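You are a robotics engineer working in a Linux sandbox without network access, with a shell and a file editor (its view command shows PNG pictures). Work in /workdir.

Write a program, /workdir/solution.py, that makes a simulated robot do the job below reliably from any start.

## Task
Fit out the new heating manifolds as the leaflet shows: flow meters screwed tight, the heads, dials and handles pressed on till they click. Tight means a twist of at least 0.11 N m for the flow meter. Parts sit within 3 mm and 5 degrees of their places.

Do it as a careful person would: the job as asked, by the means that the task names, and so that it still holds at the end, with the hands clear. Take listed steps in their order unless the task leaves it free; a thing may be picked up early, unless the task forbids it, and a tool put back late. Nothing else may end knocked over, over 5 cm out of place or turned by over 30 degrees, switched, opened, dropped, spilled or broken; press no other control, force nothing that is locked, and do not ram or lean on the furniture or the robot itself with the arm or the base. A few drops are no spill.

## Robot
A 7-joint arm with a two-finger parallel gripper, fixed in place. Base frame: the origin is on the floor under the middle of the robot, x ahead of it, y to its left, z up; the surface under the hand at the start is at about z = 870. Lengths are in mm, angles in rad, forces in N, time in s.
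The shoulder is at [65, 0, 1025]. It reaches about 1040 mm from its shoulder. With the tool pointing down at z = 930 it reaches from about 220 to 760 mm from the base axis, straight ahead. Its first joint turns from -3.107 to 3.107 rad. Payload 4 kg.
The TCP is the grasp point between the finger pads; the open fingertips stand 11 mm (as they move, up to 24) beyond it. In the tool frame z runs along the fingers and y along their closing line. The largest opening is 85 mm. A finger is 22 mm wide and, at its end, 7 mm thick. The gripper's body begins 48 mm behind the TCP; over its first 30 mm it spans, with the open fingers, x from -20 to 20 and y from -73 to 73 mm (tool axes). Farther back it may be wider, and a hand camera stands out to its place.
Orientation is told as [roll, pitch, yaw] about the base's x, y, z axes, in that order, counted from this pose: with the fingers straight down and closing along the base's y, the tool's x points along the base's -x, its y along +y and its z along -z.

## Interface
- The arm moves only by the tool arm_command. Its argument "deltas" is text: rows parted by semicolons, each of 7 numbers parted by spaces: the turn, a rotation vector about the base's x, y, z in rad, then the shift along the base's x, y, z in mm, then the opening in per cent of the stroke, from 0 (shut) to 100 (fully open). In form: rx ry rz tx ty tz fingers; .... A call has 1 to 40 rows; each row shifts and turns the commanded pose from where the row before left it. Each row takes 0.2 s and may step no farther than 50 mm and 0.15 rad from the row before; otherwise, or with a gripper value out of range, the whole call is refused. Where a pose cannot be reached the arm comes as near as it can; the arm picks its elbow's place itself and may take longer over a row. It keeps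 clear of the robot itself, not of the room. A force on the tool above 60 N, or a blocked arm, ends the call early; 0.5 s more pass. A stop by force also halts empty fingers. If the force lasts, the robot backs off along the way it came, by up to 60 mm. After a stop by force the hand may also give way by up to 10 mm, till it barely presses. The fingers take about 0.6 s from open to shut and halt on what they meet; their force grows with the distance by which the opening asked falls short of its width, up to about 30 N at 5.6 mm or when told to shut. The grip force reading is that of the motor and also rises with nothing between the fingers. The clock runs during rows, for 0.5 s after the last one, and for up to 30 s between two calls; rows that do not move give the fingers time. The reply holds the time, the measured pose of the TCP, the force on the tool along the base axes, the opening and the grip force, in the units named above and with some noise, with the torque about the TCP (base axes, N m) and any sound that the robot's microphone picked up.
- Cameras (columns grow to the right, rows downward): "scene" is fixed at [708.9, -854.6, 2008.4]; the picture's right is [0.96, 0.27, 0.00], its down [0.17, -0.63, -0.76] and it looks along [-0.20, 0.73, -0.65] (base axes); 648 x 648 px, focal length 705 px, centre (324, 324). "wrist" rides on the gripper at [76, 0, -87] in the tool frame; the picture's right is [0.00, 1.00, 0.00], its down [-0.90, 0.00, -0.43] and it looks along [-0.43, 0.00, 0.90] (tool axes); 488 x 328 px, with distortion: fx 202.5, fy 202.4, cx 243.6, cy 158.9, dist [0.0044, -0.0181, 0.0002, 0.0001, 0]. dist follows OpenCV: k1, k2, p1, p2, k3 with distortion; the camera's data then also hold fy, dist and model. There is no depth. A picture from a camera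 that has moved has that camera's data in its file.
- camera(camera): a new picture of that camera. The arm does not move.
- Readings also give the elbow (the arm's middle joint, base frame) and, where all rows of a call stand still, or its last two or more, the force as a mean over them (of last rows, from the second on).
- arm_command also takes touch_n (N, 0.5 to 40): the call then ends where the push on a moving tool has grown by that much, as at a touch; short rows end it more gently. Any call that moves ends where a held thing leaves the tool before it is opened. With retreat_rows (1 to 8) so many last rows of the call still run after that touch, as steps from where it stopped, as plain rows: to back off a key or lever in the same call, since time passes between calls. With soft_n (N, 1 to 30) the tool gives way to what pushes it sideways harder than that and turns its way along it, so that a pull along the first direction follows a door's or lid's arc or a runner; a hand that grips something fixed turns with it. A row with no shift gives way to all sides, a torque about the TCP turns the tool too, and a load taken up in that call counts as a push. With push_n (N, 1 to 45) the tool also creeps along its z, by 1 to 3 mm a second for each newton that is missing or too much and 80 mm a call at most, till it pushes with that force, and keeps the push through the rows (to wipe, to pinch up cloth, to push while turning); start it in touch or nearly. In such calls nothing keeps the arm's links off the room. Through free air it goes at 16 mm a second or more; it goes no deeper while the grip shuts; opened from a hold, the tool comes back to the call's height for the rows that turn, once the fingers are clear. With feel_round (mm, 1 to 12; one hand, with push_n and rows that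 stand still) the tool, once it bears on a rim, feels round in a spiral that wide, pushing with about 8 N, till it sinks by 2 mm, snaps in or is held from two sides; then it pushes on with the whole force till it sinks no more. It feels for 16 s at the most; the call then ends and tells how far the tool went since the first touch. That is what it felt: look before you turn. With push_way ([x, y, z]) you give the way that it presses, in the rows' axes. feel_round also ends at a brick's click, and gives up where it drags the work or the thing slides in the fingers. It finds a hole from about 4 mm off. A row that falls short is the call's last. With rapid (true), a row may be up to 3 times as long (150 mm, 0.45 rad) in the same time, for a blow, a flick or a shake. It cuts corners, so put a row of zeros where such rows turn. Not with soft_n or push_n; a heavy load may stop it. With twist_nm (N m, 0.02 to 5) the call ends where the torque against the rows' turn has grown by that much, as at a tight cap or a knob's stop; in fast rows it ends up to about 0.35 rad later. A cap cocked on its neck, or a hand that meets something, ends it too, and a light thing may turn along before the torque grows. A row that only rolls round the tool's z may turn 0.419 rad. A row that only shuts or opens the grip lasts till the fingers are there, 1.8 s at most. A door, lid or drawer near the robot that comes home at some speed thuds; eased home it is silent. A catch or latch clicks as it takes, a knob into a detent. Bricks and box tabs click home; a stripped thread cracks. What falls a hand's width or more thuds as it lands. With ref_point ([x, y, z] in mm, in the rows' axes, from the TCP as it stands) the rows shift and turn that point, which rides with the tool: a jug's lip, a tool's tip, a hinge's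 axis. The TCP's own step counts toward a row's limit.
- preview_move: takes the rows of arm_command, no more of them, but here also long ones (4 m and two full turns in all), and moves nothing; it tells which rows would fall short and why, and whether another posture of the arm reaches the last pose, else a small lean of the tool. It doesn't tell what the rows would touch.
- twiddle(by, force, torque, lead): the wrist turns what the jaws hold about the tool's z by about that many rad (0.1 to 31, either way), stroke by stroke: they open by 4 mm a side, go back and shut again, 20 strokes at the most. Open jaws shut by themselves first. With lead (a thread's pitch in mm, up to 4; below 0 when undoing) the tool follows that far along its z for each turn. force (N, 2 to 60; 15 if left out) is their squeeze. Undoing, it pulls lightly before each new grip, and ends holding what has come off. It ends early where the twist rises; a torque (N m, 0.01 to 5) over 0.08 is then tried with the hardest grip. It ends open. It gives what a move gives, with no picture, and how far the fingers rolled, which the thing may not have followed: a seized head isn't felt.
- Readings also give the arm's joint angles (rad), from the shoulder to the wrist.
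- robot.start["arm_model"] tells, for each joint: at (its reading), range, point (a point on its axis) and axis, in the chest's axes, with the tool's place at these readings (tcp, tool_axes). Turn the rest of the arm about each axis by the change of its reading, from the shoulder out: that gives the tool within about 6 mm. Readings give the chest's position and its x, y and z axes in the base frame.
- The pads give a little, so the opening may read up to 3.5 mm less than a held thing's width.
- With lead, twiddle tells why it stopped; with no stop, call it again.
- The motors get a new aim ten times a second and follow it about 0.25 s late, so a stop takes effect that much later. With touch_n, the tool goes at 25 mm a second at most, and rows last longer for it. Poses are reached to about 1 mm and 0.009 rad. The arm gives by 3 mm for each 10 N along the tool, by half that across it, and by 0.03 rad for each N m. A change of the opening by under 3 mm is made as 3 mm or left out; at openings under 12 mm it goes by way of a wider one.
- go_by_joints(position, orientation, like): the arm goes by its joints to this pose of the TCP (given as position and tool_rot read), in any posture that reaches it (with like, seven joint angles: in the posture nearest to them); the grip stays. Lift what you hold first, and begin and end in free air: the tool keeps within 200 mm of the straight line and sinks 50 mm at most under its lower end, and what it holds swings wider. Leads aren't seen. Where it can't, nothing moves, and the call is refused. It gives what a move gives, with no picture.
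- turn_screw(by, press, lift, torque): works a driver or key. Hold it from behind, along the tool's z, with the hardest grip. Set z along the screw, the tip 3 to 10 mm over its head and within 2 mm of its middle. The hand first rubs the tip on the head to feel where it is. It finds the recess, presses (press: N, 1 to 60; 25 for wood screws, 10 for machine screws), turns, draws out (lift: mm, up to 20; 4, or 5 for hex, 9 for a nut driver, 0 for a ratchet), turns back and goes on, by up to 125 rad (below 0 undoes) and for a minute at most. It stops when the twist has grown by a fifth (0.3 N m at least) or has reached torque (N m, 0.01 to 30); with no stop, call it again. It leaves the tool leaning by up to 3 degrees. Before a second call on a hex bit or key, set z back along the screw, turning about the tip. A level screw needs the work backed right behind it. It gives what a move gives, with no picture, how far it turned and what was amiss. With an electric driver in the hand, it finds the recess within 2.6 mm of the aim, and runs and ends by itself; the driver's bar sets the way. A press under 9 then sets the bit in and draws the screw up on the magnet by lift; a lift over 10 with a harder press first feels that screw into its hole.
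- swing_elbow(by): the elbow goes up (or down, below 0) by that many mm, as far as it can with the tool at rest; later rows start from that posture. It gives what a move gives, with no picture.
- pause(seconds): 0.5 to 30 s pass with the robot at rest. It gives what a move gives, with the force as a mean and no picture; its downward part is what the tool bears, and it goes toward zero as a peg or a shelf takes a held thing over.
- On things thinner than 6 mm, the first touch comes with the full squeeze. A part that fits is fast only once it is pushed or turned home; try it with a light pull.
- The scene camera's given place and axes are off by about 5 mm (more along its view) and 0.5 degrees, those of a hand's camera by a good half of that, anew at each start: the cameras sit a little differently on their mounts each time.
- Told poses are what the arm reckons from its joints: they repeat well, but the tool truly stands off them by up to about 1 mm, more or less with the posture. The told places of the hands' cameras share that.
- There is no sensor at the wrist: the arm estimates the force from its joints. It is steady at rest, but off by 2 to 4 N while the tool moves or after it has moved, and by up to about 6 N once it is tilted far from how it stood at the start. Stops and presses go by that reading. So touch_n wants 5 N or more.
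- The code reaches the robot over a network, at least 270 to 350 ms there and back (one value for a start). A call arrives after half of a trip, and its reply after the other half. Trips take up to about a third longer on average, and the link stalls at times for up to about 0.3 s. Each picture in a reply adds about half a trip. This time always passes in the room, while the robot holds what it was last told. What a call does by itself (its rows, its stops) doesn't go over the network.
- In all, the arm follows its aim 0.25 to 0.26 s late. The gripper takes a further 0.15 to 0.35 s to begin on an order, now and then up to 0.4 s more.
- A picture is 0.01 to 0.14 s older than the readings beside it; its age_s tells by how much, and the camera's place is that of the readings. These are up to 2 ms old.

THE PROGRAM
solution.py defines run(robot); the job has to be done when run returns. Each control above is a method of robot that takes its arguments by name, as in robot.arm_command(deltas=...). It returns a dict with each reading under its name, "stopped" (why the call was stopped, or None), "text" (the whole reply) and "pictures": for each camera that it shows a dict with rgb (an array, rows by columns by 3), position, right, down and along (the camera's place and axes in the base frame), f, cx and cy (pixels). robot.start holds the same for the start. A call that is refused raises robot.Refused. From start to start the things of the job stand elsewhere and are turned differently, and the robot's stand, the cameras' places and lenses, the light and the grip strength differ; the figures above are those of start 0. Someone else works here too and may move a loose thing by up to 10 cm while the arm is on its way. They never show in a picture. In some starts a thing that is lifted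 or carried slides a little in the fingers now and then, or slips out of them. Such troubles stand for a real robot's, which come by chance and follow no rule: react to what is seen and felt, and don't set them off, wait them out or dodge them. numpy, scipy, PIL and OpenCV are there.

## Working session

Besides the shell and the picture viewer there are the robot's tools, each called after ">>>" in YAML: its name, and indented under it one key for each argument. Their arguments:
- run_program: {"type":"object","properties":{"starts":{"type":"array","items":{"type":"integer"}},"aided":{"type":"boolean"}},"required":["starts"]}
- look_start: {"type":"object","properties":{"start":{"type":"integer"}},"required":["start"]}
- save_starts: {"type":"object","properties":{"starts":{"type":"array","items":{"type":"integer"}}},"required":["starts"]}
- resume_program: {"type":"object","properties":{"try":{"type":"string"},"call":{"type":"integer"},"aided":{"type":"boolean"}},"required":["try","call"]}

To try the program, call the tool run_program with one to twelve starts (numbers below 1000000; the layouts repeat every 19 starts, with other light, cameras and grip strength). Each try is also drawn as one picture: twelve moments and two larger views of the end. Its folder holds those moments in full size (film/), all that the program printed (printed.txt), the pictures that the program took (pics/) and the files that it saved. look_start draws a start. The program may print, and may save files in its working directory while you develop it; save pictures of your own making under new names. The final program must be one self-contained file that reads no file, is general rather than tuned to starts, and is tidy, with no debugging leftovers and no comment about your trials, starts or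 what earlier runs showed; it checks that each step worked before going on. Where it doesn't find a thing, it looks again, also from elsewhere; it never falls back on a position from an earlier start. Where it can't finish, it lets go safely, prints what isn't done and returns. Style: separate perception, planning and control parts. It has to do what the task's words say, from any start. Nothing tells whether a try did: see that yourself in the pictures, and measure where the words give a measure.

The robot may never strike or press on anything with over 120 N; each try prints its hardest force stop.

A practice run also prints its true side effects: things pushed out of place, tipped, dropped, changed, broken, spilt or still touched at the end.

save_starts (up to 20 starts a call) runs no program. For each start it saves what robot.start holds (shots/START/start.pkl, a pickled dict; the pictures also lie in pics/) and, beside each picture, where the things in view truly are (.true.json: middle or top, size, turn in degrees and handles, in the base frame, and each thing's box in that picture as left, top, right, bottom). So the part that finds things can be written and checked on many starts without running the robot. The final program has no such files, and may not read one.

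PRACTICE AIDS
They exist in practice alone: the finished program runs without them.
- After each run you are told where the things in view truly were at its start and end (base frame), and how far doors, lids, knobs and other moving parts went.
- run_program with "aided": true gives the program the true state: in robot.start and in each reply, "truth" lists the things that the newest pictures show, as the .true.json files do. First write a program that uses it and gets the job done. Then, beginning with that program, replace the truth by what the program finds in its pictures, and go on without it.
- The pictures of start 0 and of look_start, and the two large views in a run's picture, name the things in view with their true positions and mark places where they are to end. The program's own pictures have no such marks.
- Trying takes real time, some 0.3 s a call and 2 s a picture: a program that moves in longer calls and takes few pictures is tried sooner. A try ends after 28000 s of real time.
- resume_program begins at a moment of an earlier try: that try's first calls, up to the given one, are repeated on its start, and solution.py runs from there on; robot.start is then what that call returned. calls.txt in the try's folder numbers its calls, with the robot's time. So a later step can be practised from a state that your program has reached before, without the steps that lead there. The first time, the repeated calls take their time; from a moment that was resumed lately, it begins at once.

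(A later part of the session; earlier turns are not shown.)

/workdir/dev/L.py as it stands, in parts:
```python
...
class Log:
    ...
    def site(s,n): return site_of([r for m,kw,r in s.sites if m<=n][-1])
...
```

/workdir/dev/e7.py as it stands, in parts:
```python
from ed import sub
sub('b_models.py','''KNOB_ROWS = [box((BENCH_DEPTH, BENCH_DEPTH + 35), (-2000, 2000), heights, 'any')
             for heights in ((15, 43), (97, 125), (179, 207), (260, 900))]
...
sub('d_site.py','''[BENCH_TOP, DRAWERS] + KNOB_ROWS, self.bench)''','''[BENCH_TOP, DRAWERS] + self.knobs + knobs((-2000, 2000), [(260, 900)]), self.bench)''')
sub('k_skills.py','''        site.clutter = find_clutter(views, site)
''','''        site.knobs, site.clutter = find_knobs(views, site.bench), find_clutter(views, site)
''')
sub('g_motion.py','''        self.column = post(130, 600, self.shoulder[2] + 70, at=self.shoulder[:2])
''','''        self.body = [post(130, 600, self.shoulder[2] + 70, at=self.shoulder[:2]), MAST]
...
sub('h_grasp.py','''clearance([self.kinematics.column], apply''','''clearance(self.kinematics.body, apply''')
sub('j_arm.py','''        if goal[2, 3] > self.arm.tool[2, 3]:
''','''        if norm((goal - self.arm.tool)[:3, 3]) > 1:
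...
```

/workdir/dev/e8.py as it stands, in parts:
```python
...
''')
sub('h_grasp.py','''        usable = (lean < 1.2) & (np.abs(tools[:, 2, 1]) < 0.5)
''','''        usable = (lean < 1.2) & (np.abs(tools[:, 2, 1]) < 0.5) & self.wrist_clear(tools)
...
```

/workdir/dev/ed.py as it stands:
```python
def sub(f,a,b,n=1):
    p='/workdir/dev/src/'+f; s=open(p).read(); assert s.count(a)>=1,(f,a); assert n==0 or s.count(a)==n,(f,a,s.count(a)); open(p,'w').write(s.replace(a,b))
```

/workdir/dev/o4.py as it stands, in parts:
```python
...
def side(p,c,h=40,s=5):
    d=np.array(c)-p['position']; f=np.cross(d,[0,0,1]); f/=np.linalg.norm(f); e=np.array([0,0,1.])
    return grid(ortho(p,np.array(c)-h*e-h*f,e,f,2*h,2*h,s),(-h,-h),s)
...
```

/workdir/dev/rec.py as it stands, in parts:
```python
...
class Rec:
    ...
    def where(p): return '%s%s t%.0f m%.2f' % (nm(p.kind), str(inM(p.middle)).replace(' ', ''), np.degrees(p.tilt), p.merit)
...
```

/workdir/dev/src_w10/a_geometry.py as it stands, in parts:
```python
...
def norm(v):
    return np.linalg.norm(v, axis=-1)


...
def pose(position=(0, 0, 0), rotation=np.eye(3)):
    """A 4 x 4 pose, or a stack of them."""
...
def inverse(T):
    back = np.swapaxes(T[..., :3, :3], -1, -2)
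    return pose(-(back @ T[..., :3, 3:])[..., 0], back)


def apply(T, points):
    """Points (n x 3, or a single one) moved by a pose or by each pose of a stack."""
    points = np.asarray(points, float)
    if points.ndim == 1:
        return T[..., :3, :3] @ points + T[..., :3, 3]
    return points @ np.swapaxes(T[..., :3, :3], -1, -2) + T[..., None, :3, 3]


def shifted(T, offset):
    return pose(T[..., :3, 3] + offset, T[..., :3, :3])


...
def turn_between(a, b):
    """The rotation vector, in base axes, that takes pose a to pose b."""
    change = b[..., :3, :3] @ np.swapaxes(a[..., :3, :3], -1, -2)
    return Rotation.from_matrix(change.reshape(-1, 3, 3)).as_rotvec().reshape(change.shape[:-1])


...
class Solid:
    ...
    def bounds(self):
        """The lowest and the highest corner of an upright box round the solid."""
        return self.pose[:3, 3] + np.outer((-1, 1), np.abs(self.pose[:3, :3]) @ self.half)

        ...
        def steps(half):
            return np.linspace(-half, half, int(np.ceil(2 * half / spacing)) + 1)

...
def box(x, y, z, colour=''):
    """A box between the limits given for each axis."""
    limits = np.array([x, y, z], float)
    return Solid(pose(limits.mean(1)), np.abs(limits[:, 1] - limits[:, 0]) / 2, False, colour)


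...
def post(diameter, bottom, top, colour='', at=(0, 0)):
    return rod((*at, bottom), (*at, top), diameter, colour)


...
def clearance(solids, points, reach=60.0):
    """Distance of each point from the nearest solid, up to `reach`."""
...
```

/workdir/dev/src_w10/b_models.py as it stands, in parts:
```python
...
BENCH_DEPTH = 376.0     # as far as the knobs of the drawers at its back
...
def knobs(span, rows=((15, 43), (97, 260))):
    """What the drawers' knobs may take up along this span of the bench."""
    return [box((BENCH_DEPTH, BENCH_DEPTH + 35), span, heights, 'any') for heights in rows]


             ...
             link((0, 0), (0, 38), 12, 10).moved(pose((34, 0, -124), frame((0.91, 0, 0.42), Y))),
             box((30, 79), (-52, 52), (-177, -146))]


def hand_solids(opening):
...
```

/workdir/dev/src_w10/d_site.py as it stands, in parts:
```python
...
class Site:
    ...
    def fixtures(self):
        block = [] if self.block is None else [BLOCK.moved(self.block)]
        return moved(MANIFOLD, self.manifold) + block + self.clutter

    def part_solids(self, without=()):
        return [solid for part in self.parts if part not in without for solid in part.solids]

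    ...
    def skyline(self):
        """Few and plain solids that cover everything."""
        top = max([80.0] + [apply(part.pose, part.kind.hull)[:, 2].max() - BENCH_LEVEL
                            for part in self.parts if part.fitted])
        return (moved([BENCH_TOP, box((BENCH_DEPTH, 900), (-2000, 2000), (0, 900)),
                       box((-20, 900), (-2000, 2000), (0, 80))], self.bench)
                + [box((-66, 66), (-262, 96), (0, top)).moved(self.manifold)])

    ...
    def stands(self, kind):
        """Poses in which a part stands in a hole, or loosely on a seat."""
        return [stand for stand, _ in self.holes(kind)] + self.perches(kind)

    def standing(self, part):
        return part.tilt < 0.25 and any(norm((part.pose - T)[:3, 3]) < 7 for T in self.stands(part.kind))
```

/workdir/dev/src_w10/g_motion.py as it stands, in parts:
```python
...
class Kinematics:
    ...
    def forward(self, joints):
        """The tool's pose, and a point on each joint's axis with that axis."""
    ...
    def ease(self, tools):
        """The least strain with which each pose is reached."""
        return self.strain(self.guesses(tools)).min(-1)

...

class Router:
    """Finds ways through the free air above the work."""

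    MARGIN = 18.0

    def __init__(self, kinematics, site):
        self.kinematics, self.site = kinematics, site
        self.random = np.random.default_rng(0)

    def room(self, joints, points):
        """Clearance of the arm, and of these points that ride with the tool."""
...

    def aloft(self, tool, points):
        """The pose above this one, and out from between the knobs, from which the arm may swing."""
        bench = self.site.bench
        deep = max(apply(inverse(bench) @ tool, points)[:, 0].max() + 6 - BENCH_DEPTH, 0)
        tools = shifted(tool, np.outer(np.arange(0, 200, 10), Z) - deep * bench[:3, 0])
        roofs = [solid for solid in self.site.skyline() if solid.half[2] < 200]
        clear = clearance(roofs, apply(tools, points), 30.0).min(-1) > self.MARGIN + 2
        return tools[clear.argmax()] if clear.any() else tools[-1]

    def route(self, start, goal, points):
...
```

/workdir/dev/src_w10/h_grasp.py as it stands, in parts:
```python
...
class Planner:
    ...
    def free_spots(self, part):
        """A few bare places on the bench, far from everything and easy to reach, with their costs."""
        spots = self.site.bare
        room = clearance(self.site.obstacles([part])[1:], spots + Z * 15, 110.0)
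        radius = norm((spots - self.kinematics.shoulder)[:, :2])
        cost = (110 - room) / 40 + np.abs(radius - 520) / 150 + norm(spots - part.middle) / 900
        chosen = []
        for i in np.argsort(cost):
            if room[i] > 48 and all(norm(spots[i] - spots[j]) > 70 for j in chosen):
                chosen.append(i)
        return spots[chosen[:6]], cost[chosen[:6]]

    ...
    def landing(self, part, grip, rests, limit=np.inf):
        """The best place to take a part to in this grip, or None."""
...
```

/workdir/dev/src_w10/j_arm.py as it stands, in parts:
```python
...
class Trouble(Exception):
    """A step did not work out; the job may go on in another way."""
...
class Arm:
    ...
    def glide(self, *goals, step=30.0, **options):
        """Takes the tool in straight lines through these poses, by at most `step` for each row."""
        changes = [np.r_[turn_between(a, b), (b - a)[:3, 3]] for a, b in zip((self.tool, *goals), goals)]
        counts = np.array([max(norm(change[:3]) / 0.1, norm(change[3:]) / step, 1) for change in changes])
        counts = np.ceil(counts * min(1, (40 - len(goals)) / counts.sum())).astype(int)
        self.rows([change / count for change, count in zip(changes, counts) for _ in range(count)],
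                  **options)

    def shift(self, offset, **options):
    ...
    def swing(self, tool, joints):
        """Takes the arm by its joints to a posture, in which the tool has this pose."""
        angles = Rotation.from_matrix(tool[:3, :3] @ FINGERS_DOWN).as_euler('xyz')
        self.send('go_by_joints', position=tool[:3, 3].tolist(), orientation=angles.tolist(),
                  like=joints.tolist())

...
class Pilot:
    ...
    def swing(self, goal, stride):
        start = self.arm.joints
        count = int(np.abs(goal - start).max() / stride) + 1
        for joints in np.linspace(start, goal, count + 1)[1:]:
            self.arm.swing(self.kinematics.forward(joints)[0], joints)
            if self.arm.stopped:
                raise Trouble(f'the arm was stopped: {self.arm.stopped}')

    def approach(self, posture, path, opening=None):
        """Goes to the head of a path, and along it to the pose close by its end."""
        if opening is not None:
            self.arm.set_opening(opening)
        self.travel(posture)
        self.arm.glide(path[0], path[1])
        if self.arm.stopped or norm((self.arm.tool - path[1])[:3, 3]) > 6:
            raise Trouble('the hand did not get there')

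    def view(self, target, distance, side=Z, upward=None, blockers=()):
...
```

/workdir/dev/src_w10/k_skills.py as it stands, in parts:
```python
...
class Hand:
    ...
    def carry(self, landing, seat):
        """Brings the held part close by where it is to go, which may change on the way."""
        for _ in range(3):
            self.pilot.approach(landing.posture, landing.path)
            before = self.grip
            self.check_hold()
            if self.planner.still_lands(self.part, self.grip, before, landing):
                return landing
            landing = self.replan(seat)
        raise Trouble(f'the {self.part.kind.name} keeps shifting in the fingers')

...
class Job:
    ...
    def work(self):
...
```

```bash
cd /workdir/dev; sed -n 1,130p src/d_site.py; cat L.py; cat rec.py | head -150
```

```text
# =============================================================================
# Perception: the manifolds, the block and the bench
# =============================================================================

def manifold_landmarks():
    """Layers of (colour, height, spots): each spot is (x, y, weight) in the manifold frame."""
    brass = [(x, y, 1) for x, y, _ in FLOW_PORTS + RETURN_PORTS]
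    brass += [(x, y - 25, -0.5) for x, y, _ in FLOW_PORTS + RETURN_PORTS]
    valves = [(x, y, 1) for x in (-BAR, BAR) for y in (35, 55, 75, 95, -278)]
    valves += [(x - 30, y, 0.7) for x, y, _ in FLOW_PORTS]
    valves += [(x, y, -0.7) for x in (-90, 0, 90) for y in (35, 65, 95)]
    valves += [(x, y, -0.7) for x in (-BAR, BAR) for y in (-30, 125, -305)]
    plate = [(x, y, 0.3) for x in (-77, 0, 68) for y in range(-290, 100, 25)]
    plate += [(x, y, -0.3) for x in (-110, 105) for y in range(-290, 100, 25)]
    plate += [(x, y, -0.3) for x in range(-75, 76, 25) for y in (-325, 125)]
    return [('brass', 70, brass), ('brass', 42, valves), ('dark', 12, plate)]


def search_layers(views, layers, middle, span, yaws, cell):
    """Slides a flat pattern over the bench. Returns (score, pose) for each yaw, best first."""
    margin = int(max(norm(np.array(spots)[:, :2]).max() for _, _, spots in layers) / cell) + 2
    half = int(span / cell)
    offsets = np.arange(-half - margin, half + margin + 1) * cell
    grid = np.stack(np.meshgrid(offsets + middle[0], offsets + middle[1]), -1)
    maps = []
    for colour, height, _ in layers:
        points = np.dstack([grid, np.full(grid.shape[:2], BENCH_LEVEL + height)])
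        maps.append(cv2.GaussianBlur(mosaic(views, colour, points)[0], (0, 0), 7 / cell))
    results = []
    for yaw in yaws:
        score, spin = 0, turn(Z, yaw)[:2, :2]
        for image, (_, _, spots) in zip(maps, layers):
            for x, y, weight in spots:
                column, row = np.round(spin @ (x, y) / cell).astype(int) + margin
                score = score + weight * image[row:row + 2 * half + 1, column:column + 2 * half + 1]
        row, column = np.unravel_index(score.argmax(), score.shape)
        place = grid[row + margin, column + margin]
        results.append((score[row, column], pose((*place, BENCH_LEVEL)) @ turn(Z, yaw)))
    return sorted(results, key=lambda result: -result[0])


def spot_manifold(views):
    """Rough poses of the manifolds anywhere within reach, the likeliest first."""
    found = search_layers(views, manifold_landmarks(), (100, 0), 900, circle(90), 6)
    kept = []
    for score, T in found:
        if all(norm(T[:3, 3] - other[:3, 3]) > 60 or T[:3, 0] @ other[:3, 0] < 0.9
               for _, other in kept):
            kept.append((score, T))
    return kept[:4]


def block_landmarks():
    holes = [(x, y, 1) for (x, y, _), _ in HOLES]
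    blanks = [(x, y, -0.3) for x in (-46, 0, 46) for y in (0, 30, 60, 95)]
    blanks += [(x, y, -0.3) for x in (-69, -23, 23, 69) for y in (30, 95)]
    face = [(x, y, 0.3) for x, y, _ in blanks]
    return [('hollow', 26, holes + blanks), ('wood', 26, face)]


# A ring is a centre, the picture layer that shows it, and bands of (from, to, weight) in radius.
PORT_BANDS = ((5.5, 8.3, -1.0), (9.3, 13.5, 1.6), (14.5, 17.0, -0.6))
POCKET_BANDS = ((1.0, 4.2, -1.0), (5.0, 8.7, 1.6), (9.5, 12.0, -0.6))
MANIFOLD_RINGS = ([(port, 'gleam', PORT_BANDS) for port in FLOW_PORTS + RETURN_PORTS]
                  + [(pocket, 'gleam', POCKET_BANDS) for pocket in POCKETS.values()])
BLOCK_RINGS = [(hole, 'light', ((bore / 2 - 2.5, bore / 2, -1.0), (bore / 2, bore / 2 + 2.5, 1.0)))
               for hole, bore in HOLES]


def find_ring(view, centre, layer, bands, reach):
    """Where a level ring shows within `reach` of a point: (point, strength), or None."""
    cell, outer = 0.4, bands[-1][1]
    slope = angle_between(view.eye - centre, Z)
    rim = view.project(centre + heading(circle(12)) * outer)
    if slope > 0.9 or view.scale(centre) < 0.55 or view.read(view.open_sight, rim).min() < 1:
        return None
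    size, margin = int(outer / cell) + 1, int(reach / cell) + 1
    steps = np.arange(-size - margin, size + margin + 1) * cell
    grid = np.dstack([*np.meshgrid(steps, steps), np.zeros((len(steps),) * 2)])
    patch = view.read(view.layer(layer), view.project(centre + grid))
    radius = norm(grid[margin:-margin, margin:-margin])
    kernel = 0
    for low, high, weight in bands:
        band = ramp(radius, low - cell, low + cell) * ramp(radius, high + cell, high - cell)
        kernel = kernel + weight * band / band.sum()
    match = cv2.matchTemplate(patch, kernel.astype(np.float32), cv2.TM_CCORR)
    row, column = np.unravel_index(match.argmax(), match.shape)
    if not (0 < row < 2 * margin and 0 < column < 2 * margin):
        return None
    offset = [column + peak(*match[row, column - 1:column + 2]) - margin,
              row + peak(*match[row - 1:row + 2, column]) - margin, 0]
    return centre + np.array(offset) * cell, match[row, column]


def calibrate(views, places, ring_sets):
    """Fits the places of things with rings on them, and the seat of the hand's camera.

    Returns the places, the camera's correction and how many rings each thing agrees with.
    """
    def unpack(x):
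        moves = [nudged(T, np.r_[step[:3], 0, 0, step[3] / 200])
                 for T, step in zip(places, x[6:].reshape(-1, 4))]
        return moves, pose(x[:3], rotation_by(x[3:6] / 200))

    def misses(x):
        moves, correction = unpack(x)
        return np.concatenate([
            (view.project(apply(moves[k], centres), view.told @ correction) - pixels) * trust
            for view, k, centres, pixels, trust in sightings])

    def residuals(x):
        return np.r_[misses(x).ravel(), x[:6] / 20, x[8::4] / 3]

    x = np.zeros(6 + 4 * len(places))
    for reach, spread in ((11, 2.0), (5, 0.7), (2.5, 0.4)):
        moves, correction = unpack(x)
        sightings = []
        for view, (k, rings) in itertools.product(views, enumerate(ring_sets)):
            view.correct(correction)
            found = [(ring[0], find_ring(view, apply(moves[k], ring[0]), *ring[1:], reach))
                     for ring in rings]
            found = [(centre, view.project(hit[0])) for centre, hit in found if hit and hit[1] > 0.3]
            if found:
                trust = 1.0 if rings[0][1] == 'light' else 0.6
                sightings.append((view, k, *map(np.array, zip(*found)), trust))
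        if not sightings:
            return places, np.eye(4), [0] * len(places)
        x = least_squares(residuals, x, loss='cauchy', f_scale=spread).x
from data import *
import os,time
K={k.name:k for k in STOCK}
def run_dir(tag):
    tag=str(tag)
    if '_' in tag:
        a,b=tag.split('_'); return f'/workdir/runs/{int(a):03d}_start{b}'
    return sorted(glob.glob(f'/workdir/runs/*_start{tag}'))[-1]
def stream(tag):
    f=open(run_dir(tag)+'/log.pkl','rb'); out=[]
    while True:
        try: out.append(pickle.load(f))
        except Exception: return out
def site_of(d):
    s=Site(); s.manifold,s.bench,s.block,s.bare=d['M'],d['bench'],d['block'],d['bare']
    s.clutter=[Solid(p,h,True,'any') for p,h in d['clutter']]
    if 'knobs' in d: s.knobs=[Solid(p,h,False,'any') for p,h in d['knobs']]
    s.parts=[Part(K[n],T,m,f) for n,T,m,f in d['parts']]; s.seats=seats_on(s.manifold)
    for seat,i in zip(s.seats,d.get('seats',[])): seat.part=None if i is None else s.parts[i]
    return s
class Log:
    def __init__(s,tag):
        s.items=stream(tag); s.start=s.items[0][2]; s.pics={}; s.calls={}; s.sites=[]; s.inhand=[]; n=0; last=s.start; s.correction=np.eye(4)
        for name,kw,r in s.items[1:]:
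            if name=='site': s.sites.append((n,kw,r)); s.correction=r['correction']; continue
            if name=='inhand': s.inhand.append((n,kw,r)); continue
            n+=1; s.calls[n]=(name,kw,r)
            if isinstance(r,str): continue
            if 'grip_width' in r: last=r
            if name=='camera' and kw['camera']=='wrist': s.pics[n]=(r['pictures']['wrist'],tool_of(last),min(85,max(0,last['grip_width'])))
    def view(s,n): return View(*s.pics[n],s.correction)
    def site(s,n): return site_of([r for m,kw,r in s.sites if m<=n][-1])
    def show(s,a,b):
        M=inverse(s.sites[0][2]['M'])
        for n in range(a,b+1):
            name,kw,r=s.calls[n]
            k={x:y for x,y in kw.items() if x not in('deltas','like','position','orientation','push_way')}
            if isinstance(r,str) or name=='camera': print(n,name,r if isinstance(r,str) else ''); continue
            T=M@tool_of(r); extra={x:y for x,y in r.items() if y and x not in ('time','position','tool_rot','ft_force','torque','grip_width','finger_force','joint angles','elbow','chest position','chest axes','text','pictures','mean force','truth')}
            print(n,name[:6],k,T[:3,3].round(1),'z',T[:3,2].round(2),'F',r['ft_force'],'w',r['grip_width'],str(extra)[:150])
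import pickle, time, traceback, os
class Rec:
    """Logs every call to log.pkl (a stream of pickles)."""
    def __init__(s, robot):
        s.r = robot; s.start = robot.start; s.Refused = robot.Refused; s.f = open('log.pkl', 'wb'); s.n = 0; s.t = 0; s.truth = []
        s.put(('start', {}, robot.start))
    def put(s, item): pickle.dump(item, s.f); s.f.flush()
    def __getattr__(s, name):
        def f(**kw):
            s.n += 1
            try: r = getattr(s.r, name)(**kw)
            except s.Refused as e:
                s.put((name, kw, 'refused ' + str(e))); raise
            s.t = r.get('time', s.t)
            if name == 'camera': s.truth = r.get('truth') or []
            s.put((name, kw, {k: v for k, v in r.items() if k not in ('pictures', 'truth') or name == 'camera'})); return r
        return f
def site_state(site):
    return dict(M=site.manifold, bench=site.bench, block=site.block, clutter=[(c.pose, c.half) for c in site.clutter], bare=site.bare, knobs=[(c.pose, c.half) for c in site.knobs],
                parts=[(p.kind.name, p.pose, p.merit, p.fitted) for p in site.parts], seats=[site.parts.index(s.part) if s.part in site.parts else None for s in site.seats])
def instrument(job, robot):
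    out = open('trace.txt', 'w')
    def say(*a): print(robot.n, '%.0fs' % robot.t, *a, file=out, flush=True)
    def inM(p): return apply(inverse(job.site.manifold), p).round().astype(int).tolist()
    def nm(k): return k.name.replace('valve ', '').replace('flow ', '')
    def where(p): return '%s%s t%.0f m%.2f' % (nm(p.kind), str(inM(p.middle)).replace(' ', ''), np.degrees(p.tilt), p.merit)
    def terr(kind, T, R=np.eye(3)):
        z = kind.hull[:, 2]; c = apply(T, Z * (z.min() + z.max()) / 2); w = kind.name.split()[-1]
        ts = [t for t in robot.truth if 'centre' in t and (w in t['name'] or (w == 'dial' and 'thermo' in t['name']))]
        if not ts: return ''
        t = min(ts, key=lambda t: norm(c - t['centre']))
        return 'TRUE%s t%s' % (str(((t['centre'] - c) @ R).round(1).tolist()).replace(' ', ''), t.get('tilt'))
    def wrap_(obj, name, before=None, after=None, loud=False):
        f = getattr(obj, name)
        def g(*a, **k):
            if before: before(*a, **k)
            t = time.process_time()
            try: r = f(*a, **k)
            except Trouble as e:
                if loud: say('  TROUBLE in', name, type(e).__name__, e, 'at', inM(job.arm.tool[:3, 3]) if job.site.manifold is not None else '', [f.name for f in traceback.extract_tb(e.__traceback__) if f.name != "g"][1:3])
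                raise
            if after: after(r, time.process_time() - t, *a, **k)
            return r
        setattr(obj, name, g)
    def snap(tag, **k): robot.put(('site', dict(tag=tag, **k), dict(site_state(job.site), correction=job.arm.correction)))
    def picked(k, t, part, seat, *a):
        if any(f.name == 'shove' for f in traceback.extract_stack()): return
        snap('pick', part=job.site.parts.index(part), seat=seat and job.site.seats.index(seat))
        say('plan', where(part), terr(part.kind, part.pose), 'NONE' if k is None else 'c%.1f w%.0f/%d sl%.0f lean%.0f -> %s%.0f %s' % (k.cost, k.grip.width, k.opening, np.degrees(k.grip.slant), np.degrees(angle_between(k.path[2][:3, 2], -Z)), k.landing.manner, np.degrees(angle_between(k.landing.pose[:3, 2], Z)), inM(k.landing.pose[:3, 3])[:2]), '%.1fs' % t)
    wrap_(job.planner, 'pick', after=picked)
    wrap_(job.lookout, 'set_up', after=lambda r, t: (snap('setup'), say('setup %.0fs' % t, (inverse(job.site.manifold) @ job.site.bench)[:2, 3].round(1), 'clutter', [inM(c.pose[:3, 3])[:2] for c in job.site.clutter], len(job.site.bare), 'missing', [k.name for k in job.site.missing()], len(job.site.parts), '; '.join(where(p) for p in job.site.parts if p.merit < 0.55))), loud=True)
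    wrap_(job.lookout, 'search', before=lambda *a: snap('search'), after=lambda r, t, k: say('SEARCH', k.name, '; '.join(where(p) for p in job.site.loose if p.kind is k)))
    wrap_(job.lookout, 'look_round', before=lambda *a: snap('round'), after=lambda r, t, p, k: say('  ROUND', k.name, 'LOST' if k in job.site.missing() else '', '; '.join(where(p) for p in job.site.loose if p.kind is k)))
    wrap_(job.lookout, 'inspect', before=lambda p: snap('inspect', part=job.site.parts.index(p)))
    wrap_(job.hand, 'reach_for', after=lambda r, t, p, *a: say('  reach', terr(p.kind, p.pose, job.arm.tool[:3, :3]), 'short %.1f' % norm((r[0] - job.arm.tool)[:3, 3])))
    wrap_(job.hand, 'lower', after=lambda r, t, *a: say('  lowered %.1f' % r, job.arm.sounds))
    wrap_(job.hand, 'feel_in', after=lambda r, t, *a: say('  FELT', job.arm.stopped[16:50], job.arm.sounds))
    for name in ('press_on', 'screw_in'):
        wrap_(job.hand, name, after=lambda r, t, tool, *a, name=name: say('  ' + name, r, '%.1f' % job.hand.short_of(tool), job.arm.sounds, job.arm.reading.get('fingers rolled', '')))
    wrap_(job.hand, 'press_home', before=lambda p: say('  THUMB'), after=lambda *a: say('  thumbed', job.arm.sounds), loud=True)
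    wrap_(job.planner, 'shove', after=lambda r, t, p, l: say('  SHOVE', r and (r.shift @ job.site.manifold[:3, :3]).round(), '%.1fs' % t))
    wrap_(job.hand, 'put_aside', before=lambda: say('  PUT ASIDE'), loud=True)
    wrap_(job.hand, 'replan', after=lambda r, t, *a: say('  REPLAN', r.manner, inM(r.pose[:3, 3])))
    wrap_(job, 'advance', loud=True)
    fih, sc = fit_in_hand, seated
    def fit_in_hand_(kind, T, view, *a):
        S = fih(kind, T, view, *a); R = view.tool[:3, :3]
        robot.put(('inhand', dict(kind=kind.name), dict(T=T, S=S, correction=job.arm.correction)))
        say('  inhand', 'same' if S is T else 'MOVED %s %s' % ((apply(S - T, kind.pivot) @ R).round(1), np.degrees(turn_between(T, S) @ R).round(0)), terr(kind, T, R)); return S
    def seat_check_(seat, views, site):
        snap('seat', seat=site.seats.index(seat), views=len(views)); r = sc(seat, views, site)
        say('  seat', site.seats.index(seat), r, terr(seat.kind, seat.pose)); return r
    globals().update(fit_in_hand=fit_in_hand_, seated=seat_check_)
    return say
_run, _Job = run, Job
def run(robot):
    robot = Rec(robot); job = _Job(robot); say = instrument(job, robot)
    globals()['Job'] = lambda robot: job
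    try: _run(robot)
    except Exception:
        say('CRASH', traceback.format_exc()); raise
    say('END cpu %.0f' % time.process_time(), job.undone())
```

```bash
cd /workdir/dev; sed -n 130,290p src/d_site.py; cat sl1.py; ls /workdir/runs | tail -12
```

```text
        x = least_squares(residuals, x, loss='cauchy', f_scale=spread).x
    moves, correction = unpack(x)
    for view in views:
        view.correct(correction)
    owners = np.concatenate([[k] * len(centres) for _, k, centres, _, _ in sightings])
    return moves, correction, np.bincount(owners[norm(misses(x)) < 0.7], minlength=len(places))


def find_bench(views, manifold):
    """The bench's frame, from its front edge, which runs roughly along the manifolds."""
    edge = [(side * x, y, side) for x in (3, 8) for side in (-1, 1) for y in range(-600, 601, 20)]
    yaws = yaw_of(manifold) + np.linspace(-0.06, 0.06, 25)
    middle = apply(manifold, PLATE.pose[:3, 3])
    bench = search_layers(views, [('wood', 0, edge)], middle - 140 * manifold[:3, 0], 50, yaws, 2)[0][1]
    return bench @ pose(apply(inverse(bench), middle) * Y)


def find_knobs(views, bench):
    """Solids for the knobs, which are rosier than the bench, and for the stretches not seen."""
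    cell = 2.0
    x, y = np.meshgrid(BENCH_DEPTH + np.array([3, 6, 9]), np.arange(-800, 801, cell))
    rosy, count = mosaic(views, 'rosy', apply(bench, np.dstack([x, y, 0 * x + 29])))
    rosy = ndimage.gaussian_filter1d(rosy.mean(1), 3 / cell)
    taken = (rosy - ndimage.median_filter(rosy, int(120 / cell)) > 0.025) | (count.min(1) < 0.9)
    labels = ndimage.label(ndimage.maximum_filter1d(taken, int(10 / cell)))[0]
    return [solid for span, in ndimage.find_objects(labels) for solid in knobs(y[span, 0][[0, -1]])]


def bench_grid(bench, cell):
    """Points all over the stretch of the bench that the arm can reach."""
    x, y = np.meshgrid(np.arange(0, BENCH_DEPTH + 20, cell), np.arange(-740, 741, cell))
    return apply(bench, np.dstack([x, y, 0 * x]))


def find_clutter(views, site):
    """Posts that stand for foreign things. A dark patch too wide for a tool is taken for a mat."""
    cell = 4.0
    grid = bench_grid(site.bench, cell)
    dark = np.uint8(mosaic(views, 'dark', grid)[0] > 0.42)
    for operation, size in ((cv2.MORPH_CLOSE, 13), (cv2.MORPH_OPEN, 9)):
        dark = cv2.morphologyEx(dark, operation, cv2.getStructuringElement(cv2.MORPH_ELLIPSE, (size, size)))
    labels, count = ndimage.label(dark)
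    posts = []
    for patch in (grid[labels == label] for label in range(1, count + 1)):
        middle = patch.mean(0)
        if 2200 < len(patch) * cell ** 2 < 12000 and clearance(site.fixtures(), middle, 200.0) > 150:
            width = 2 * norm(patch - middle).max()
            posts.append(post(width, BENCH_LEVEL, BENCH_LEVEL + 75, 'any', middle[:2]))
    return posts


def find_bare(views, site):
    """Spots on the bench with nothing but wood, or loose parts, round them."""
    cell = 10.0
    grid = bench_grid(site.bench, cell)
    bare = (mosaic(views, 'wood', grid)[0] > 0.5) | (clearance(site.part_solids(), grid) < 30)
    bare = ndimage.uniform_filter(bare.astype(float), 11, mode='constant') > 0.85
    return grid[::2, 7::2][bare[::2, 7::2]]


class Site:
    """Where everything on the bench is, as far as it is known."""

    def __init__(self):
        self.manifold = self.bench = self.block = None
        self.knobs, self.clutter = knobs((-2000, 2000)), []
        self.parts, self.astray, self.seats = [], [], []
        self.bare = np.zeros((0, 3))

    def place(self, manifold):
        """Notes where the manifolds are; until it is measured, the bench is guessed from that."""
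        self.manifold, self.seats = manifold, seats_on(manifold)
        self.bench = manifold @ pose(PLATE.pose[:3, 3] * Y - 130 * X)

    @property
    def loose(self):
        return [part for part in self.parts if not part.fitted]

    def wanted(self):
        """The kinds of which some are still to be fitted."""
        return [kind for kind, count in STOCK.items()
                if sum(part.fitted and part.kind is kind for part in self.parts) < count]

    def missing(self):
        """The kinds of which some are not accounted for."""
        return [kind for kind, count in STOCK.items()
                if sum(part.kind is kind and not part.doubtful for part in self.parts) < count]

    def fill(self, seat, part):
        self.parts = [other for other in self.parts
                      if other is part or other.fitted or norm((other.pose - seat.pose)[:3, 3]) > 12]
        seat.part, part.pose, part.fitted = part, seat.pose, True

    def vacate(self, seat):
        seat.part.fitted = False
        seat.part = None

    def furniture(self):
        return moved([BENCH_TOP, DRAWERS] + self.knobs + knobs((-2000, 2000), [(260, 900)]), self.bench)

    def fixtures(self):
        block = [] if self.block is None else [BLOCK.moved(self.block)]
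        return moved(MANIFOLD, self.manifold) + block + self.clutter

    def part_solids(self, without=()):
        return [solid for part in self.parts if part not in without for solid in part.solids]

    def obstacles(self, without=()):
        return self.furniture() + self.fixtures() + self.part_solids(without)

    def scenery(self, without=()):
        """What a camera sees; the rows of knobs are mostly gaps, so they hide nothing."""
        return moved([BENCH_TOP, DRAWERS], self.bench) + self.fixtures() + self.part_solids(without)

    def skyline(self):
        """Few and plain solids that cover everything."""
        top = max([80.0] + [apply(part.pose, part.kind.hull)[:, 2].max() - BENCH_LEVEL
                            for part in self.parts if part.fitted])
        return (moved([BENCH_TOP, box((BENCH_DEPTH, 900), (-2000, 2000), (0, 900)),
                       box((-20, 900), (-2000, 2000), (0, 80))], self.bench)
                + [box((-66, 66), (-262, 96), (0, top)).moved(self.manifold)])

    def floor(self, points):
        """The height of the bench, or of the slab that lies on it, under each point."""
        level = np.full(points.shape[:-1], BENCH_LEVEL)
        for slab in moved([PLATE, *BRACKETS], self.manifold) + [BLOCK.moved(self.block)]:
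            local = np.abs(slab.local(points))
            over = (local[..., 0] < slab.half[0]) & (local[..., 1] < slab.half[1])
            level = np.where(over, slab.pose[2, 3] + slab.half[2], level)
        return level

    def rest(self, kind, spots, yaws, tilt):
        """Poses in which a part rests at this tilt with its middle over these spots."""
        leaning = turn(X, tilt) @ pose(-kind.pivot)
        height = self.floor(spots) - apply(leaning, kind.hull)[:, 2].min()
        return pose(spots * (1, 1, 0) + Z * height[..., None]) @ turn(Z, yaws) @ leaning

    def holes(self, kind):
        """Poses in which a part stands in a hole of the block, each with the play it has there."""
        return [(self.block @ pose(hole - Z * kind.shoulder), bore - kind.shank)
                for hole, bore in HOLES if bore > kind.shank]

    def perches(self, kind):
        """Poses in which a part may have been left loose on a seat."""
        return [seat.perch for seat in self.seats if seat.kind is kind and seat.vacant and seat.visited]

    def stands(self, kind):
        """Poses in which a part stands in a hole, or loosely on a seat."""
        return [stand for stand, _ in self.holes(kind)] + self.perches(kind)

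    def standing(self, part):
        return part.tilt < 0.25 and any(norm((part.pose - T)[:3, 3]) < 7 for T in self.stands(part.kind))
from L import *
import gc
for d in sorted(glob.glob('/workdir/runs/01[4-9]_*')+glob.glob('/workdir/runs/02*_*')):
    if not os.path.exists(d+'/trace.txt') or 'Slip' not in open(d+'/trace.txt').read(): continue
    L=Log(d.split('/')[-1].replace('_start','_')); Mi=inverse(L.sites[0][2]['M']); hold=None; n0=0
    for n,(name,kw,r) in L.calls.items():
        if isinstance(r,str) or 'grip_width' not in r: continue
        p=apply(Mi,r['position'])
        if name=='arm_command' and kw['deltas'].split()[-1]=='0.00000' and r['grip_width']>5 and hold is None: hold=[(r['time'],p)]; n0+=1; w=r['grip_width']
        elif hold is not None:
            hold.append((r['time'],p))
            if 'left the tool' in (r['stopped'] or '') or r['grip_width']<3:
                P=np.array([q for t,q in hold]); print(d[14:],'pick',n0,'w',round(w),name[:3],'t %.1f-%.1f'%(hold[-2][0]-hold[0][0],r['time']-hold[0][0]),'len %.0f'%norm(np.diff(P,axis=0)).sum(),P[0].round(),P[-1].round()); hold=None
            elif name=='twiddle' or name=='arm_command' and kw['deltas'].split()[-1]!='0.00000': hold=None
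    del L; gc.collect()
022_start69
022_start71
022_start74
022_start88
024_start126
024_start68
024_start72
024_start75
024_start76
024_start81
024_start90
024_start93
```

```bash
cd /workdir/runs; for s in 126 81; do echo == $s; grep -n "TROUBLE\|ROUND\|SEARCH\|END" 024_start$s/trace.txt | cut -c1-200; done; sed -n 1,40p 024_start126/trace.txt | cut -c1-170
```

```text
== 126
11:92 211s   TROUBLE in advance Trouble the flow meter is hard to get at; others go first at [5, -47, 125] []
54:312 663s   TROUBLE in advance Slip the part slipped out of the fingers at [-4, -471, 164] ['carry', 'approach']
55:316 670s   ROUND valve head  head[164,-476,19] t90 m0.81; head[174,-212,19] t90 m0.80; head[-66,-298,41] t170 m0.53; head[-24,-413,19] t90 m0.87
82:448 933s   TROUBLE in advance Slip the part slipped out of the fingers at [-66, -567, 135] ['carry', 'approach']
83:458 952s   ROUND valve head LOST 
84:492 1026s SEARCH valve head 
85:527 1101s SEARCH valve head 
86:566 1178s SEARCH valve head 
123:773 1901s   TROUBLE in advance Slip the part slipped out of the fingers at [16, -616, 158] ['carry', 'approach']
124:777 1908s   ROUND flow meter  meter[0,-648,14] t98 m0.94
199:1129 2733s SEARCH valve head 
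200:1163 2802s SEARCH valve head 
201:1198 2874s SEARCH valve head 
214:1212 2911s END cpu 148 ['valve head']
== 81
29:199 449s   TROUBLE in advance Slip the part slipped out of the fingers at [109, -101, 236] ['carry', 'approach']
30:203 455s   ROUND valve head  head[64,-404,20] t90 m0.79; head[191,-343,19] t90 m0.83; head[242,-463,20] t90 m0.72; head[166,-99,27] t180 m0.71
67:395 848s   TROUBLE in advance Slip the part slipped out of the fingers at [162, -130, 134] ['carry', 'approach']
68:400 856s   ROUND valve head  head[189,-78,20] t90 m0.88
71:412 879s   TROUBLE in advance Slip the part slipped out of the fingers at [184, -87, 60] ['take', 'creep']
72:418 889s   ROUND valve head  head[205,-60,20] t90 m0.90
79:456 969s   TROUBLE in advance Slip the part slipped out of the fingers at [55, -312, 190] ['carry', 'approach']
80:466 986s   ROUND valve head LOST 
81:500 1058s SEARCH valve head 
82:534 1133s SEARCH valve head 
83:573 1210s SEARCH valve head 
90:619 1318s   TROUBLE in advance Slip the part slipped out of the fingers at [1, 87, 205] ['carry', 'approach']
91:623 1324s   ROUND flow meter  meter[-109,201,14] t99 m0.77; meter[-60,-620,14] t98 m0.81; meter[-60,-520,14] t98 m0.80; meter[8,124,14] t98 m0.74
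94:642 1361s   TROUBLE in advance Slip the part slipped out of the fingers at [-69, -631, 133] ['carry', 'approach']
95:646 1367s   ROUND flow meter  meter[-109,201,14] t99 m0.77; meter[8,124,14] t98 m0.74; meter[-60,-522,14] t98 m0.79; meter[-8,-625,14] t98 m0.97
122:798 1873s   TROUBLE in advance Slip the part slipped out of the fingers at [135, -295, 151] ['carry', 'approach']
123:802 1881s   ROUND flow meter  meter[8,124,14] t98 m0.74; meter[100,-327,14] t99 m0.88
215:1262 3008s SEARCH valve head 
216:1296 3081s SEARCH valve head 
217:1331 3156s SEARCH valve head 
230:1346 3195s END cpu 155 ['valve head']
47 112s setup 15s [-130.4 -100. ] clutter [[-97, 570]] 645 missing [] 16 
49 126s plan blue handle[100,-295,7] t90 m0.93  c12.8 w54/63 sl90 lean0 -> flat90 [52, -414] 0.8s
57 142s   reach  short 0.3
63 154s   inhand same 
65 159s   lowered -0.1 
70 168s plan meter[-5,103,27] t99 m0.87  c15.3 w27/36 sl105 lean30 -> flat98 [160, -76] 2.8s
78 185s   reach  short 0.5
85 198s   inhand same 
87 204s   lowered 0.1 
92 211s plan meter[4,13,27] t99 m0.88  c21.0 w66/82 sl96 lean7 -> flat98 [-72, -421] 1.6s
92 211s   TROUBLE in advance Trouble the flow meter is hard to get at; others go first at [5, -47, 125] []
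95 217s plan meter[-71,107,26] t99 m0.95  c13.5 w27/43 sl105 lean6 -> flat98 [-49, -379] 1.6s
102 229s   reach  short 1.1
109 242s   inhand same 
111 247s   lowered -1.8 
119 260s plan meter[4,13,27] t99 m0.85  c20.7 w66/82 sl96 lean7 -> flat98 [-72, -741] 1.6s
119 260s   SHOVE None 7.3s
126 284s   reach  short 0.5
134 299s   inhand same 
136 304s   lowered 0.4 
142 315s plan insert[231,-15,19] t0 m0.87  c4.9 w22/38 sl30 lean30 -> fit0 [42, -83] 0.4s
151 333s   reach  short 1.7
161 358s   lowered 12.9 
162 361s   FELT : it sank and bears again, or is h 
165 365s   seat 0 True 
169 371s plan insert[173,178,19] t0 m0.92  c2.7 w22/38 sl15 lean15 -> fit0 [42, -133] 3.0s
175 384s   reach  short 0.6
183 400s   lowered -1.1 
186 404s   seat 1 True 
188 407s plan insert[32,133,19] t0 m0.78  c2.9 w22/38 sl15 lean15 -> fit0 [42, -183] 1.0s
194 419s   reach  short 0.9
202 436s   lowered -1.1 
205 440s   seat 2 True 
208 444s plan insert[156,38,19] t0 m0.92  c1.1 w22/38 sl0 lean0 -> fit0 [42, -233] 0.4s
216 465s   reach  short 0.4
224 483s   lowered -1.2 
227 486s   seat 3 True 
229 490s plan head[-55,-583,19] t90 m0.88  c6.5 w40/56 sl75 lean15 -> flat0 [-60, -580] 2.1s
236 508s   reach  short 1.0
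245 528s   inhand same 
```

```bash
cd /workdir/dev; cat ed.py; cat > e1.py <<'EOF'
from ed import *
sub('d_site.py','''    def standing(self, part):
        return part.tilt < 0.25 and any(norm((part.pose - T)[:3, 3]) < 7 for T in self.stands(part.kind))
''','''    def standing(self, part):
        return part.tilt < 0.25 and any(norm((part.pose - T)[:3, 3]) < 7 for T in self.stands(part.kind))


class Relief:
    """A map of how high things stand on the bench, each of them widened a little."""

    CELL = 3.0
    LOWEST = 26.0       # allows for what may lie about unseen

    def __init__(self, site):
        self.frame = inverse(site.bench @ pose((-150, -900, 0)))
        tops = np.full((600, 200), self.LOWEST, np.float32)
        for solid in sorted(site.fixtures() + site.part_solids(), key=lambda solid: solid.bounds[1, 2]):
            outline = apply(self.frame, solid.outline())
            corners = cv2.convexHull(np.int32(outline[:, :2] / self.CELL + 0.5))
            cv2.fillConvexPoly(tops, corners, max(outline[:, 2].max(), self.LOWEST))
        self.tops = cv2.dilate(tops, cv2.getStructuringElement(cv2.MORPH_ELLIPSE, (9, 9)))

    def headroom(self, tools, points):
        """How far each pose of the tool keeps these points, which ride with it, above everything."""
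        x, y, z = np.moveaxis(apply(self.frame @ tools, points), -1, 0)
        rows, columns = (np.clip(np.int32(along / self.CELL + 0.5), 0, size - 1)
                         for along, size in zip((y, x), self.tops.shape))
        return (z - self.tops[rows, columns]).min(-1)
''')
sub('g_motion.py','''    def aloft(self, tool, points):
        """The pose above this one, and out from between the knobs, from which the arm may swing."""
        bench = self.site.bench
        deep = max(apply(inverse(bench) @ tool, points)[:, 0].max() + 6 - BENCH_DEPTH, 0)
        tools = shifted(tool, np.outer(np.arange(0, 200, 10), Z) - deep * bench[:3, 0])
        roofs = [solid for solid in self.site.skyline() if solid.half[2] < 200]
        clear = clearance(roofs, apply(tools, points), 30.0).min(-1) > self.MARGIN + 2
        return tools[clear.argmax()] if clear.any() else tools[-1]
''','''    def drawn_back(self, tools, points, margin):
        """These poses, drawn out from between the knobs."""
        bench = self.site.bench
        deep = apply(inverse(bench) @ tools, points)[..., 0].max(-1) + margin - BENCH_DEPTH
        return shifted(tools, -np.maximum(deep, 0)[..., None] * bench[:3, 0])

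    def aloft(self, tool, points):
        """The pose above this one, and out from between the knobs, from which the arm may swing."""
        tools = shifted(self.drawn_back(tool, points, 6), np.outer(np.arange(0, 200, 10), Z))
        roofs = [solid for solid in self.site.skyline() if solid.half[2] < 200]
        clear = clearance(roofs, apply(tools, points), 30.0).min(-1) > self.MARGIN + 2
        return tools[clear.argmax()] if clear.any() else tools[-1]

    def lanes(self, tools, postures):
        """Poses in stages from one pose to another, each stage with lanes to either side.

        The tool turns as it would if the joints went evenly from one posture to the other.
        """
        way, sweep = (tools[1] - tools[0])[:3, 3], postures[1] - postures[0]
        count = int(max(norm(way[:2]) / 20, np.abs(sweep).max() / 0.08)) + 2
        shares = np.pad(np.linspace(0, 1, count), 5, 'edge')[:, None]
        line = pose(tools[0][:3, 3] + shares * way,
                    self.kinematics.forward(postures[0] + shares * sweep)[0][:, :3, :3])
        inward, along = self.site.bench[:3, :2].T
        aside = inward if abs(way @ inward) < abs(way @ along) + 60 else along
        return shifted(line[:, None], np.outer(np.arange(-28, 29) * 7, aside))

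    def low_way(self, tools, postures, points):
        """Poses that take a held part from above one pose to above another, or None.

        The way keeps low and away from the bench's edge, so that a part that slips is not lost.
        """
        relief = Relief(self.site)
        lanes = self.drawn_back(self.lanes(tools, postures), np.vstack([points, WRIST]), 14)
        lanes[..., 2, 3] += self.MARGIN - relief.headroom(lanes, points)
        edge, _, height = np.moveaxis(apply(inverse(self.site.bench), lanes[..., :3, 3]), -1, 0)
        risks = 0.05 + np.exp(-edge / np.maximum(1.5 * height - 35, 30)) + height / 500
        way = safest_lanes(lanes, risks + np.minimum(self.kinematics.ease(lanes), 100) / 25)
        way = way[np.r_[True, np.abs(np.diff(way, axis=0)).max((1, 2)) > 1e-6]]
        legs = np.linspace(way[:-1], way[1:], 5)
        needs = (legs[..., 2, 3] + self.MARGIN - relief.headroom(legs, points)).max(0)
        heights = np.maximum(np.r_[tools[0][2, 3], needs], np.r_[needs, tools[1][2, 3]])
        way[:, 2, 3] = ndimage.grey_closing(heights, 5, mode='nearest')
        return way if np.all(np.isfinite(self.kinematics.ease(way))) else None
''')
sub('g_motion.py','''class Router:
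    """Finds ways through the free air above the work."""
''','''def safest_lanes(lanes, risks):
    """One pose from each stage, the first and last from the middle lane, with the least risk on the way."""
    numbers = np.arange(lanes.shape[1]) - lanes.shape[1] // 2
    totals, origins = np.where(numbers == 0, 0, np.inf), []
    for before, after, risk in zip(lanes, lanes[1:], zip(risks, risks[1:])):
        lengths = np.maximum(norm(after[:, None, :3, 3] - before[:, :3, 3]),
                             200 * norm(turn_between(before[0], after[0])))
        costs = totals + lengths * (risk[0] + risk[1][:, None])
        costs[np.abs(numbers[:, None] - numbers) > 3] = np.inf
        totals = costs.min(1)
        origins.append(costs.argmin(1))
    chosen = [len(numbers) // 2]
    for origin in reversed(origins):
        chosen.insert(0, origin[chosen[0]])
    return lanes[np.arange(len(lanes)), chosen]


class Router:
    """Finds ways through the free air above the work."""
''')
sub('b_models.py','''             box((30, 79), (-52, 52), (-177, -146))]
''','''             box((30, 79), (-52, 52), (-177, -146))]
WRIST = post(96, -350, -260).outline()
''')
sub('j_arm.py','''        changes = [np.r_[turn_between(a, b), (b - a)[:3, 3]] for a, b in zip((self.tool, *goals), goals)]
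        counts = np.array([max(norm(change[:3]) / 0.1, norm(change[3:]) / step, 1) for change in changes])
        counts = np.ceil(counts * min(1, (40 - len(goals)) / counts.sum())).astype(int)
        self.rows([change / count for change, count in zip(changes, counts) for _ in range(count)],
                  **options)
''','''        steps = []
        for a, b in zip((self.tool, *goals), goals):
            change = np.r_[turn_between(a, b), (b - a)[:3, 3]]
            count = int(np.ceil(max(norm(change[:3]) / 0.1, norm(change[3:]) / step, 1)))
            steps += [change / count] * count
        for first in range(0, len(steps), 40):
            self.rows(steps[first:first + 40], **options)
            if self.stopped:
                break

    def reach(self, *goals):
        """Glides through these poses. Tells whether the tool got to the last one."""
        self.glide(*goals)
        return (not self.stopped and norm((self.tool - goals[-1])[:3, 3]) < 6
                and norm(turn_between(self.tool, goals[-1])) < 0.05)
''')
sub('j_arm.py','''        self.arm.glide(path[0], path[1])
        if self.arm.stopped or norm((self.arm.tool - path[1])[:3, 3]) > 6:
            raise Trouble('the hand did not get there')
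''','''        if not self.arm.reach(path[0], path[1]):
            raise Trouble('the hand did not get there')

    def ferry(self, posture, path):
        """Like `approach`, with a part in the fingers: low over the bench, if there is such a way."""
        arm = self.arm
        way = self.router.low_way((arm.tool, path[1]), (arm.joints, posture), self.points)
        if way is None or not (arm.reach(way[0]) and arm.reach(*way) and arm.reach(path[1])):
            self.approach(posture, path)
''')
sub('k_skills.py','self.pilot.approach(landing.posture, landing.path)','self.pilot.ferry(landing.posture, landing.path)',2)
sub('h_grasp.py','''        cost = (110 - room) / 40 + np.abs(radius - 520) / 150 + norm(spots - part.middle) / 900
''','''        edge = apply(inverse(self.site.bench), spots)[:, 0]
        cost = (110 - room) / 40 + np.abs(radius - 520) / 150 + np.maximum(180 - edge, 0) / 50
        cost += norm(spots - part.middle) / 600
''')
sub('h_grasp.py','''A few bare places on the bench, far from everything and easy to reach, with their costs.''','''A few bare places, far from the bench's edge and all else and easy to reach, with their costs.''')
EOF
python e1.py && python build.py rec.py && cat data.py | head -40; cat c2.py | head -30
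```

```text
def sub(f,a,b,n=1):
    p='/workdir/dev/src/'+f; s=open(p).read(); assert s.count(a)>=1,(f,a); assert n==0 or s.count(a)==n,(f,a,s.count(a)); open(p,'w').write(s.replace(a,b))
import pickle,glob,json,sys,numpy as np
sys.path.insert(0,'/workdir/dev')
from sol import *
from mont import mont
def log(s):
    d={0:'009'}.get(s,'010' if s<10 else '011')
    return pickle.load(open(f'/workdir/runs/{d}_start{s}/log.pkl','rb'))
def tool_of(r): return pose(r['position'],Rotation.from_euler('xyz',r['tool_rot']).as_matrix()@FINGERS_DOWN)
def views_of(L):
    out=[];op=85
    for name,kw,r in L:
        if isinstance(r,str): continue
        if 'grip_width' in r: op=min(85,max(0,r['grip_width'])); tool=tool_of(r)
        if name=='camera' and kw['camera']=='wrist': out.append(View(r['pictures']['wrist'],tool,op))
    return out
def survey(s):
    L=log(s); return View(L[0][2]['pictures']['scene']),views_of(L),L[0][2]
def truth(s):
    out={}
    for f in glob.glob(f'/workdir/shots/{s}/pics/*.true.json'):
        j=json.load(open(f))
        for t in (j if isinstance(j,list) else j['things']): out[str(t.get('name'))+str(t.get('centre'))]=t
    return list(out.values())
def overlay(v,solids,at,h=40,s=5,extra=()):
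    c=v.project(at); A=np.array([[s,0,s*(h-c[0])],[0,s,s*(h-c[1])]])
    im=cv2.warpAffine(np.ascontiguousarray(v.rgb[...,::-1]),A,(2*h*s,2*h*s),flags=cv2.INTER_CUBIC)
    im=np.uint8(np.clip(im*(150/max(np.percentile(im,90),60))*1.2,0,255))
    for ss,col in ((solids,(0,255,0)),(extra,(255,0,255))):
        if not ss: continue
        P,_,I=map(np.vstack,zip(*[x.edges(v.eye,1.5) for x in ss])); P=(P+I)[cast(ss,v.eye,unit(P-v.eye))[0]>norm(P-v.eye)-.3]
        for u in (v.project(P)-c+h)*s: cv2.circle(im,(int(round(u[0])),int(round(u[1]))),0,col,2)
    return im
from L import *
cases=pickle.load(open('channel.pkl','rb'))
def case(name):
    st,kw,r=cases[name]; site=site_of(r); kin=Kinematics(st); return site,site.parts[kw['part']],Planner(kin,site,Router(kin,site))
def describe(site,p,pl,k):
    Mi=inverse(site.manifold); T=k.path[2]; g=k.grip; ends=apply(inverse(g.tool),np.outer((0,66),Z)); ends[:,2]=fingertip(g.width)-ends[:,2]
    s=pl.hazards(p)
    return 'c%.1f w%.0f/%d ends(x,depth)%s gap %.1f/%.1f z%s'%(k.cost,g.width,k.opening,ends[:,[0,2]].round().astype(int).tolist(),pl.gaps(s,T,k.opening),pl.gaps(s,T,g.width),(Mi@T)[:3,2].round(2)[:2])
if __name__=='__main__':
  for name in (sys.argv[1:] or cases):
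    site,p,pl=case(name); Mi=inverse(site.manifold); a=(Mi@p.pose)[:3,2]; t=time.time(); k=pl.pick(p,None)
    pen=clearance(site.fixtures()[1:],apply(p.pose,p.kind.skin)).min()
    print(name,p.kind.name[-5:],apply(Mi,p.middle).round().astype(int),'psi%.0f pen%.1f'%(np.degrees(np.arctan2(a[0],a[1])),pen),describe(site,p,pl,k) if k else None,'%.1fs'%(time.time()-t),flush=True)
```

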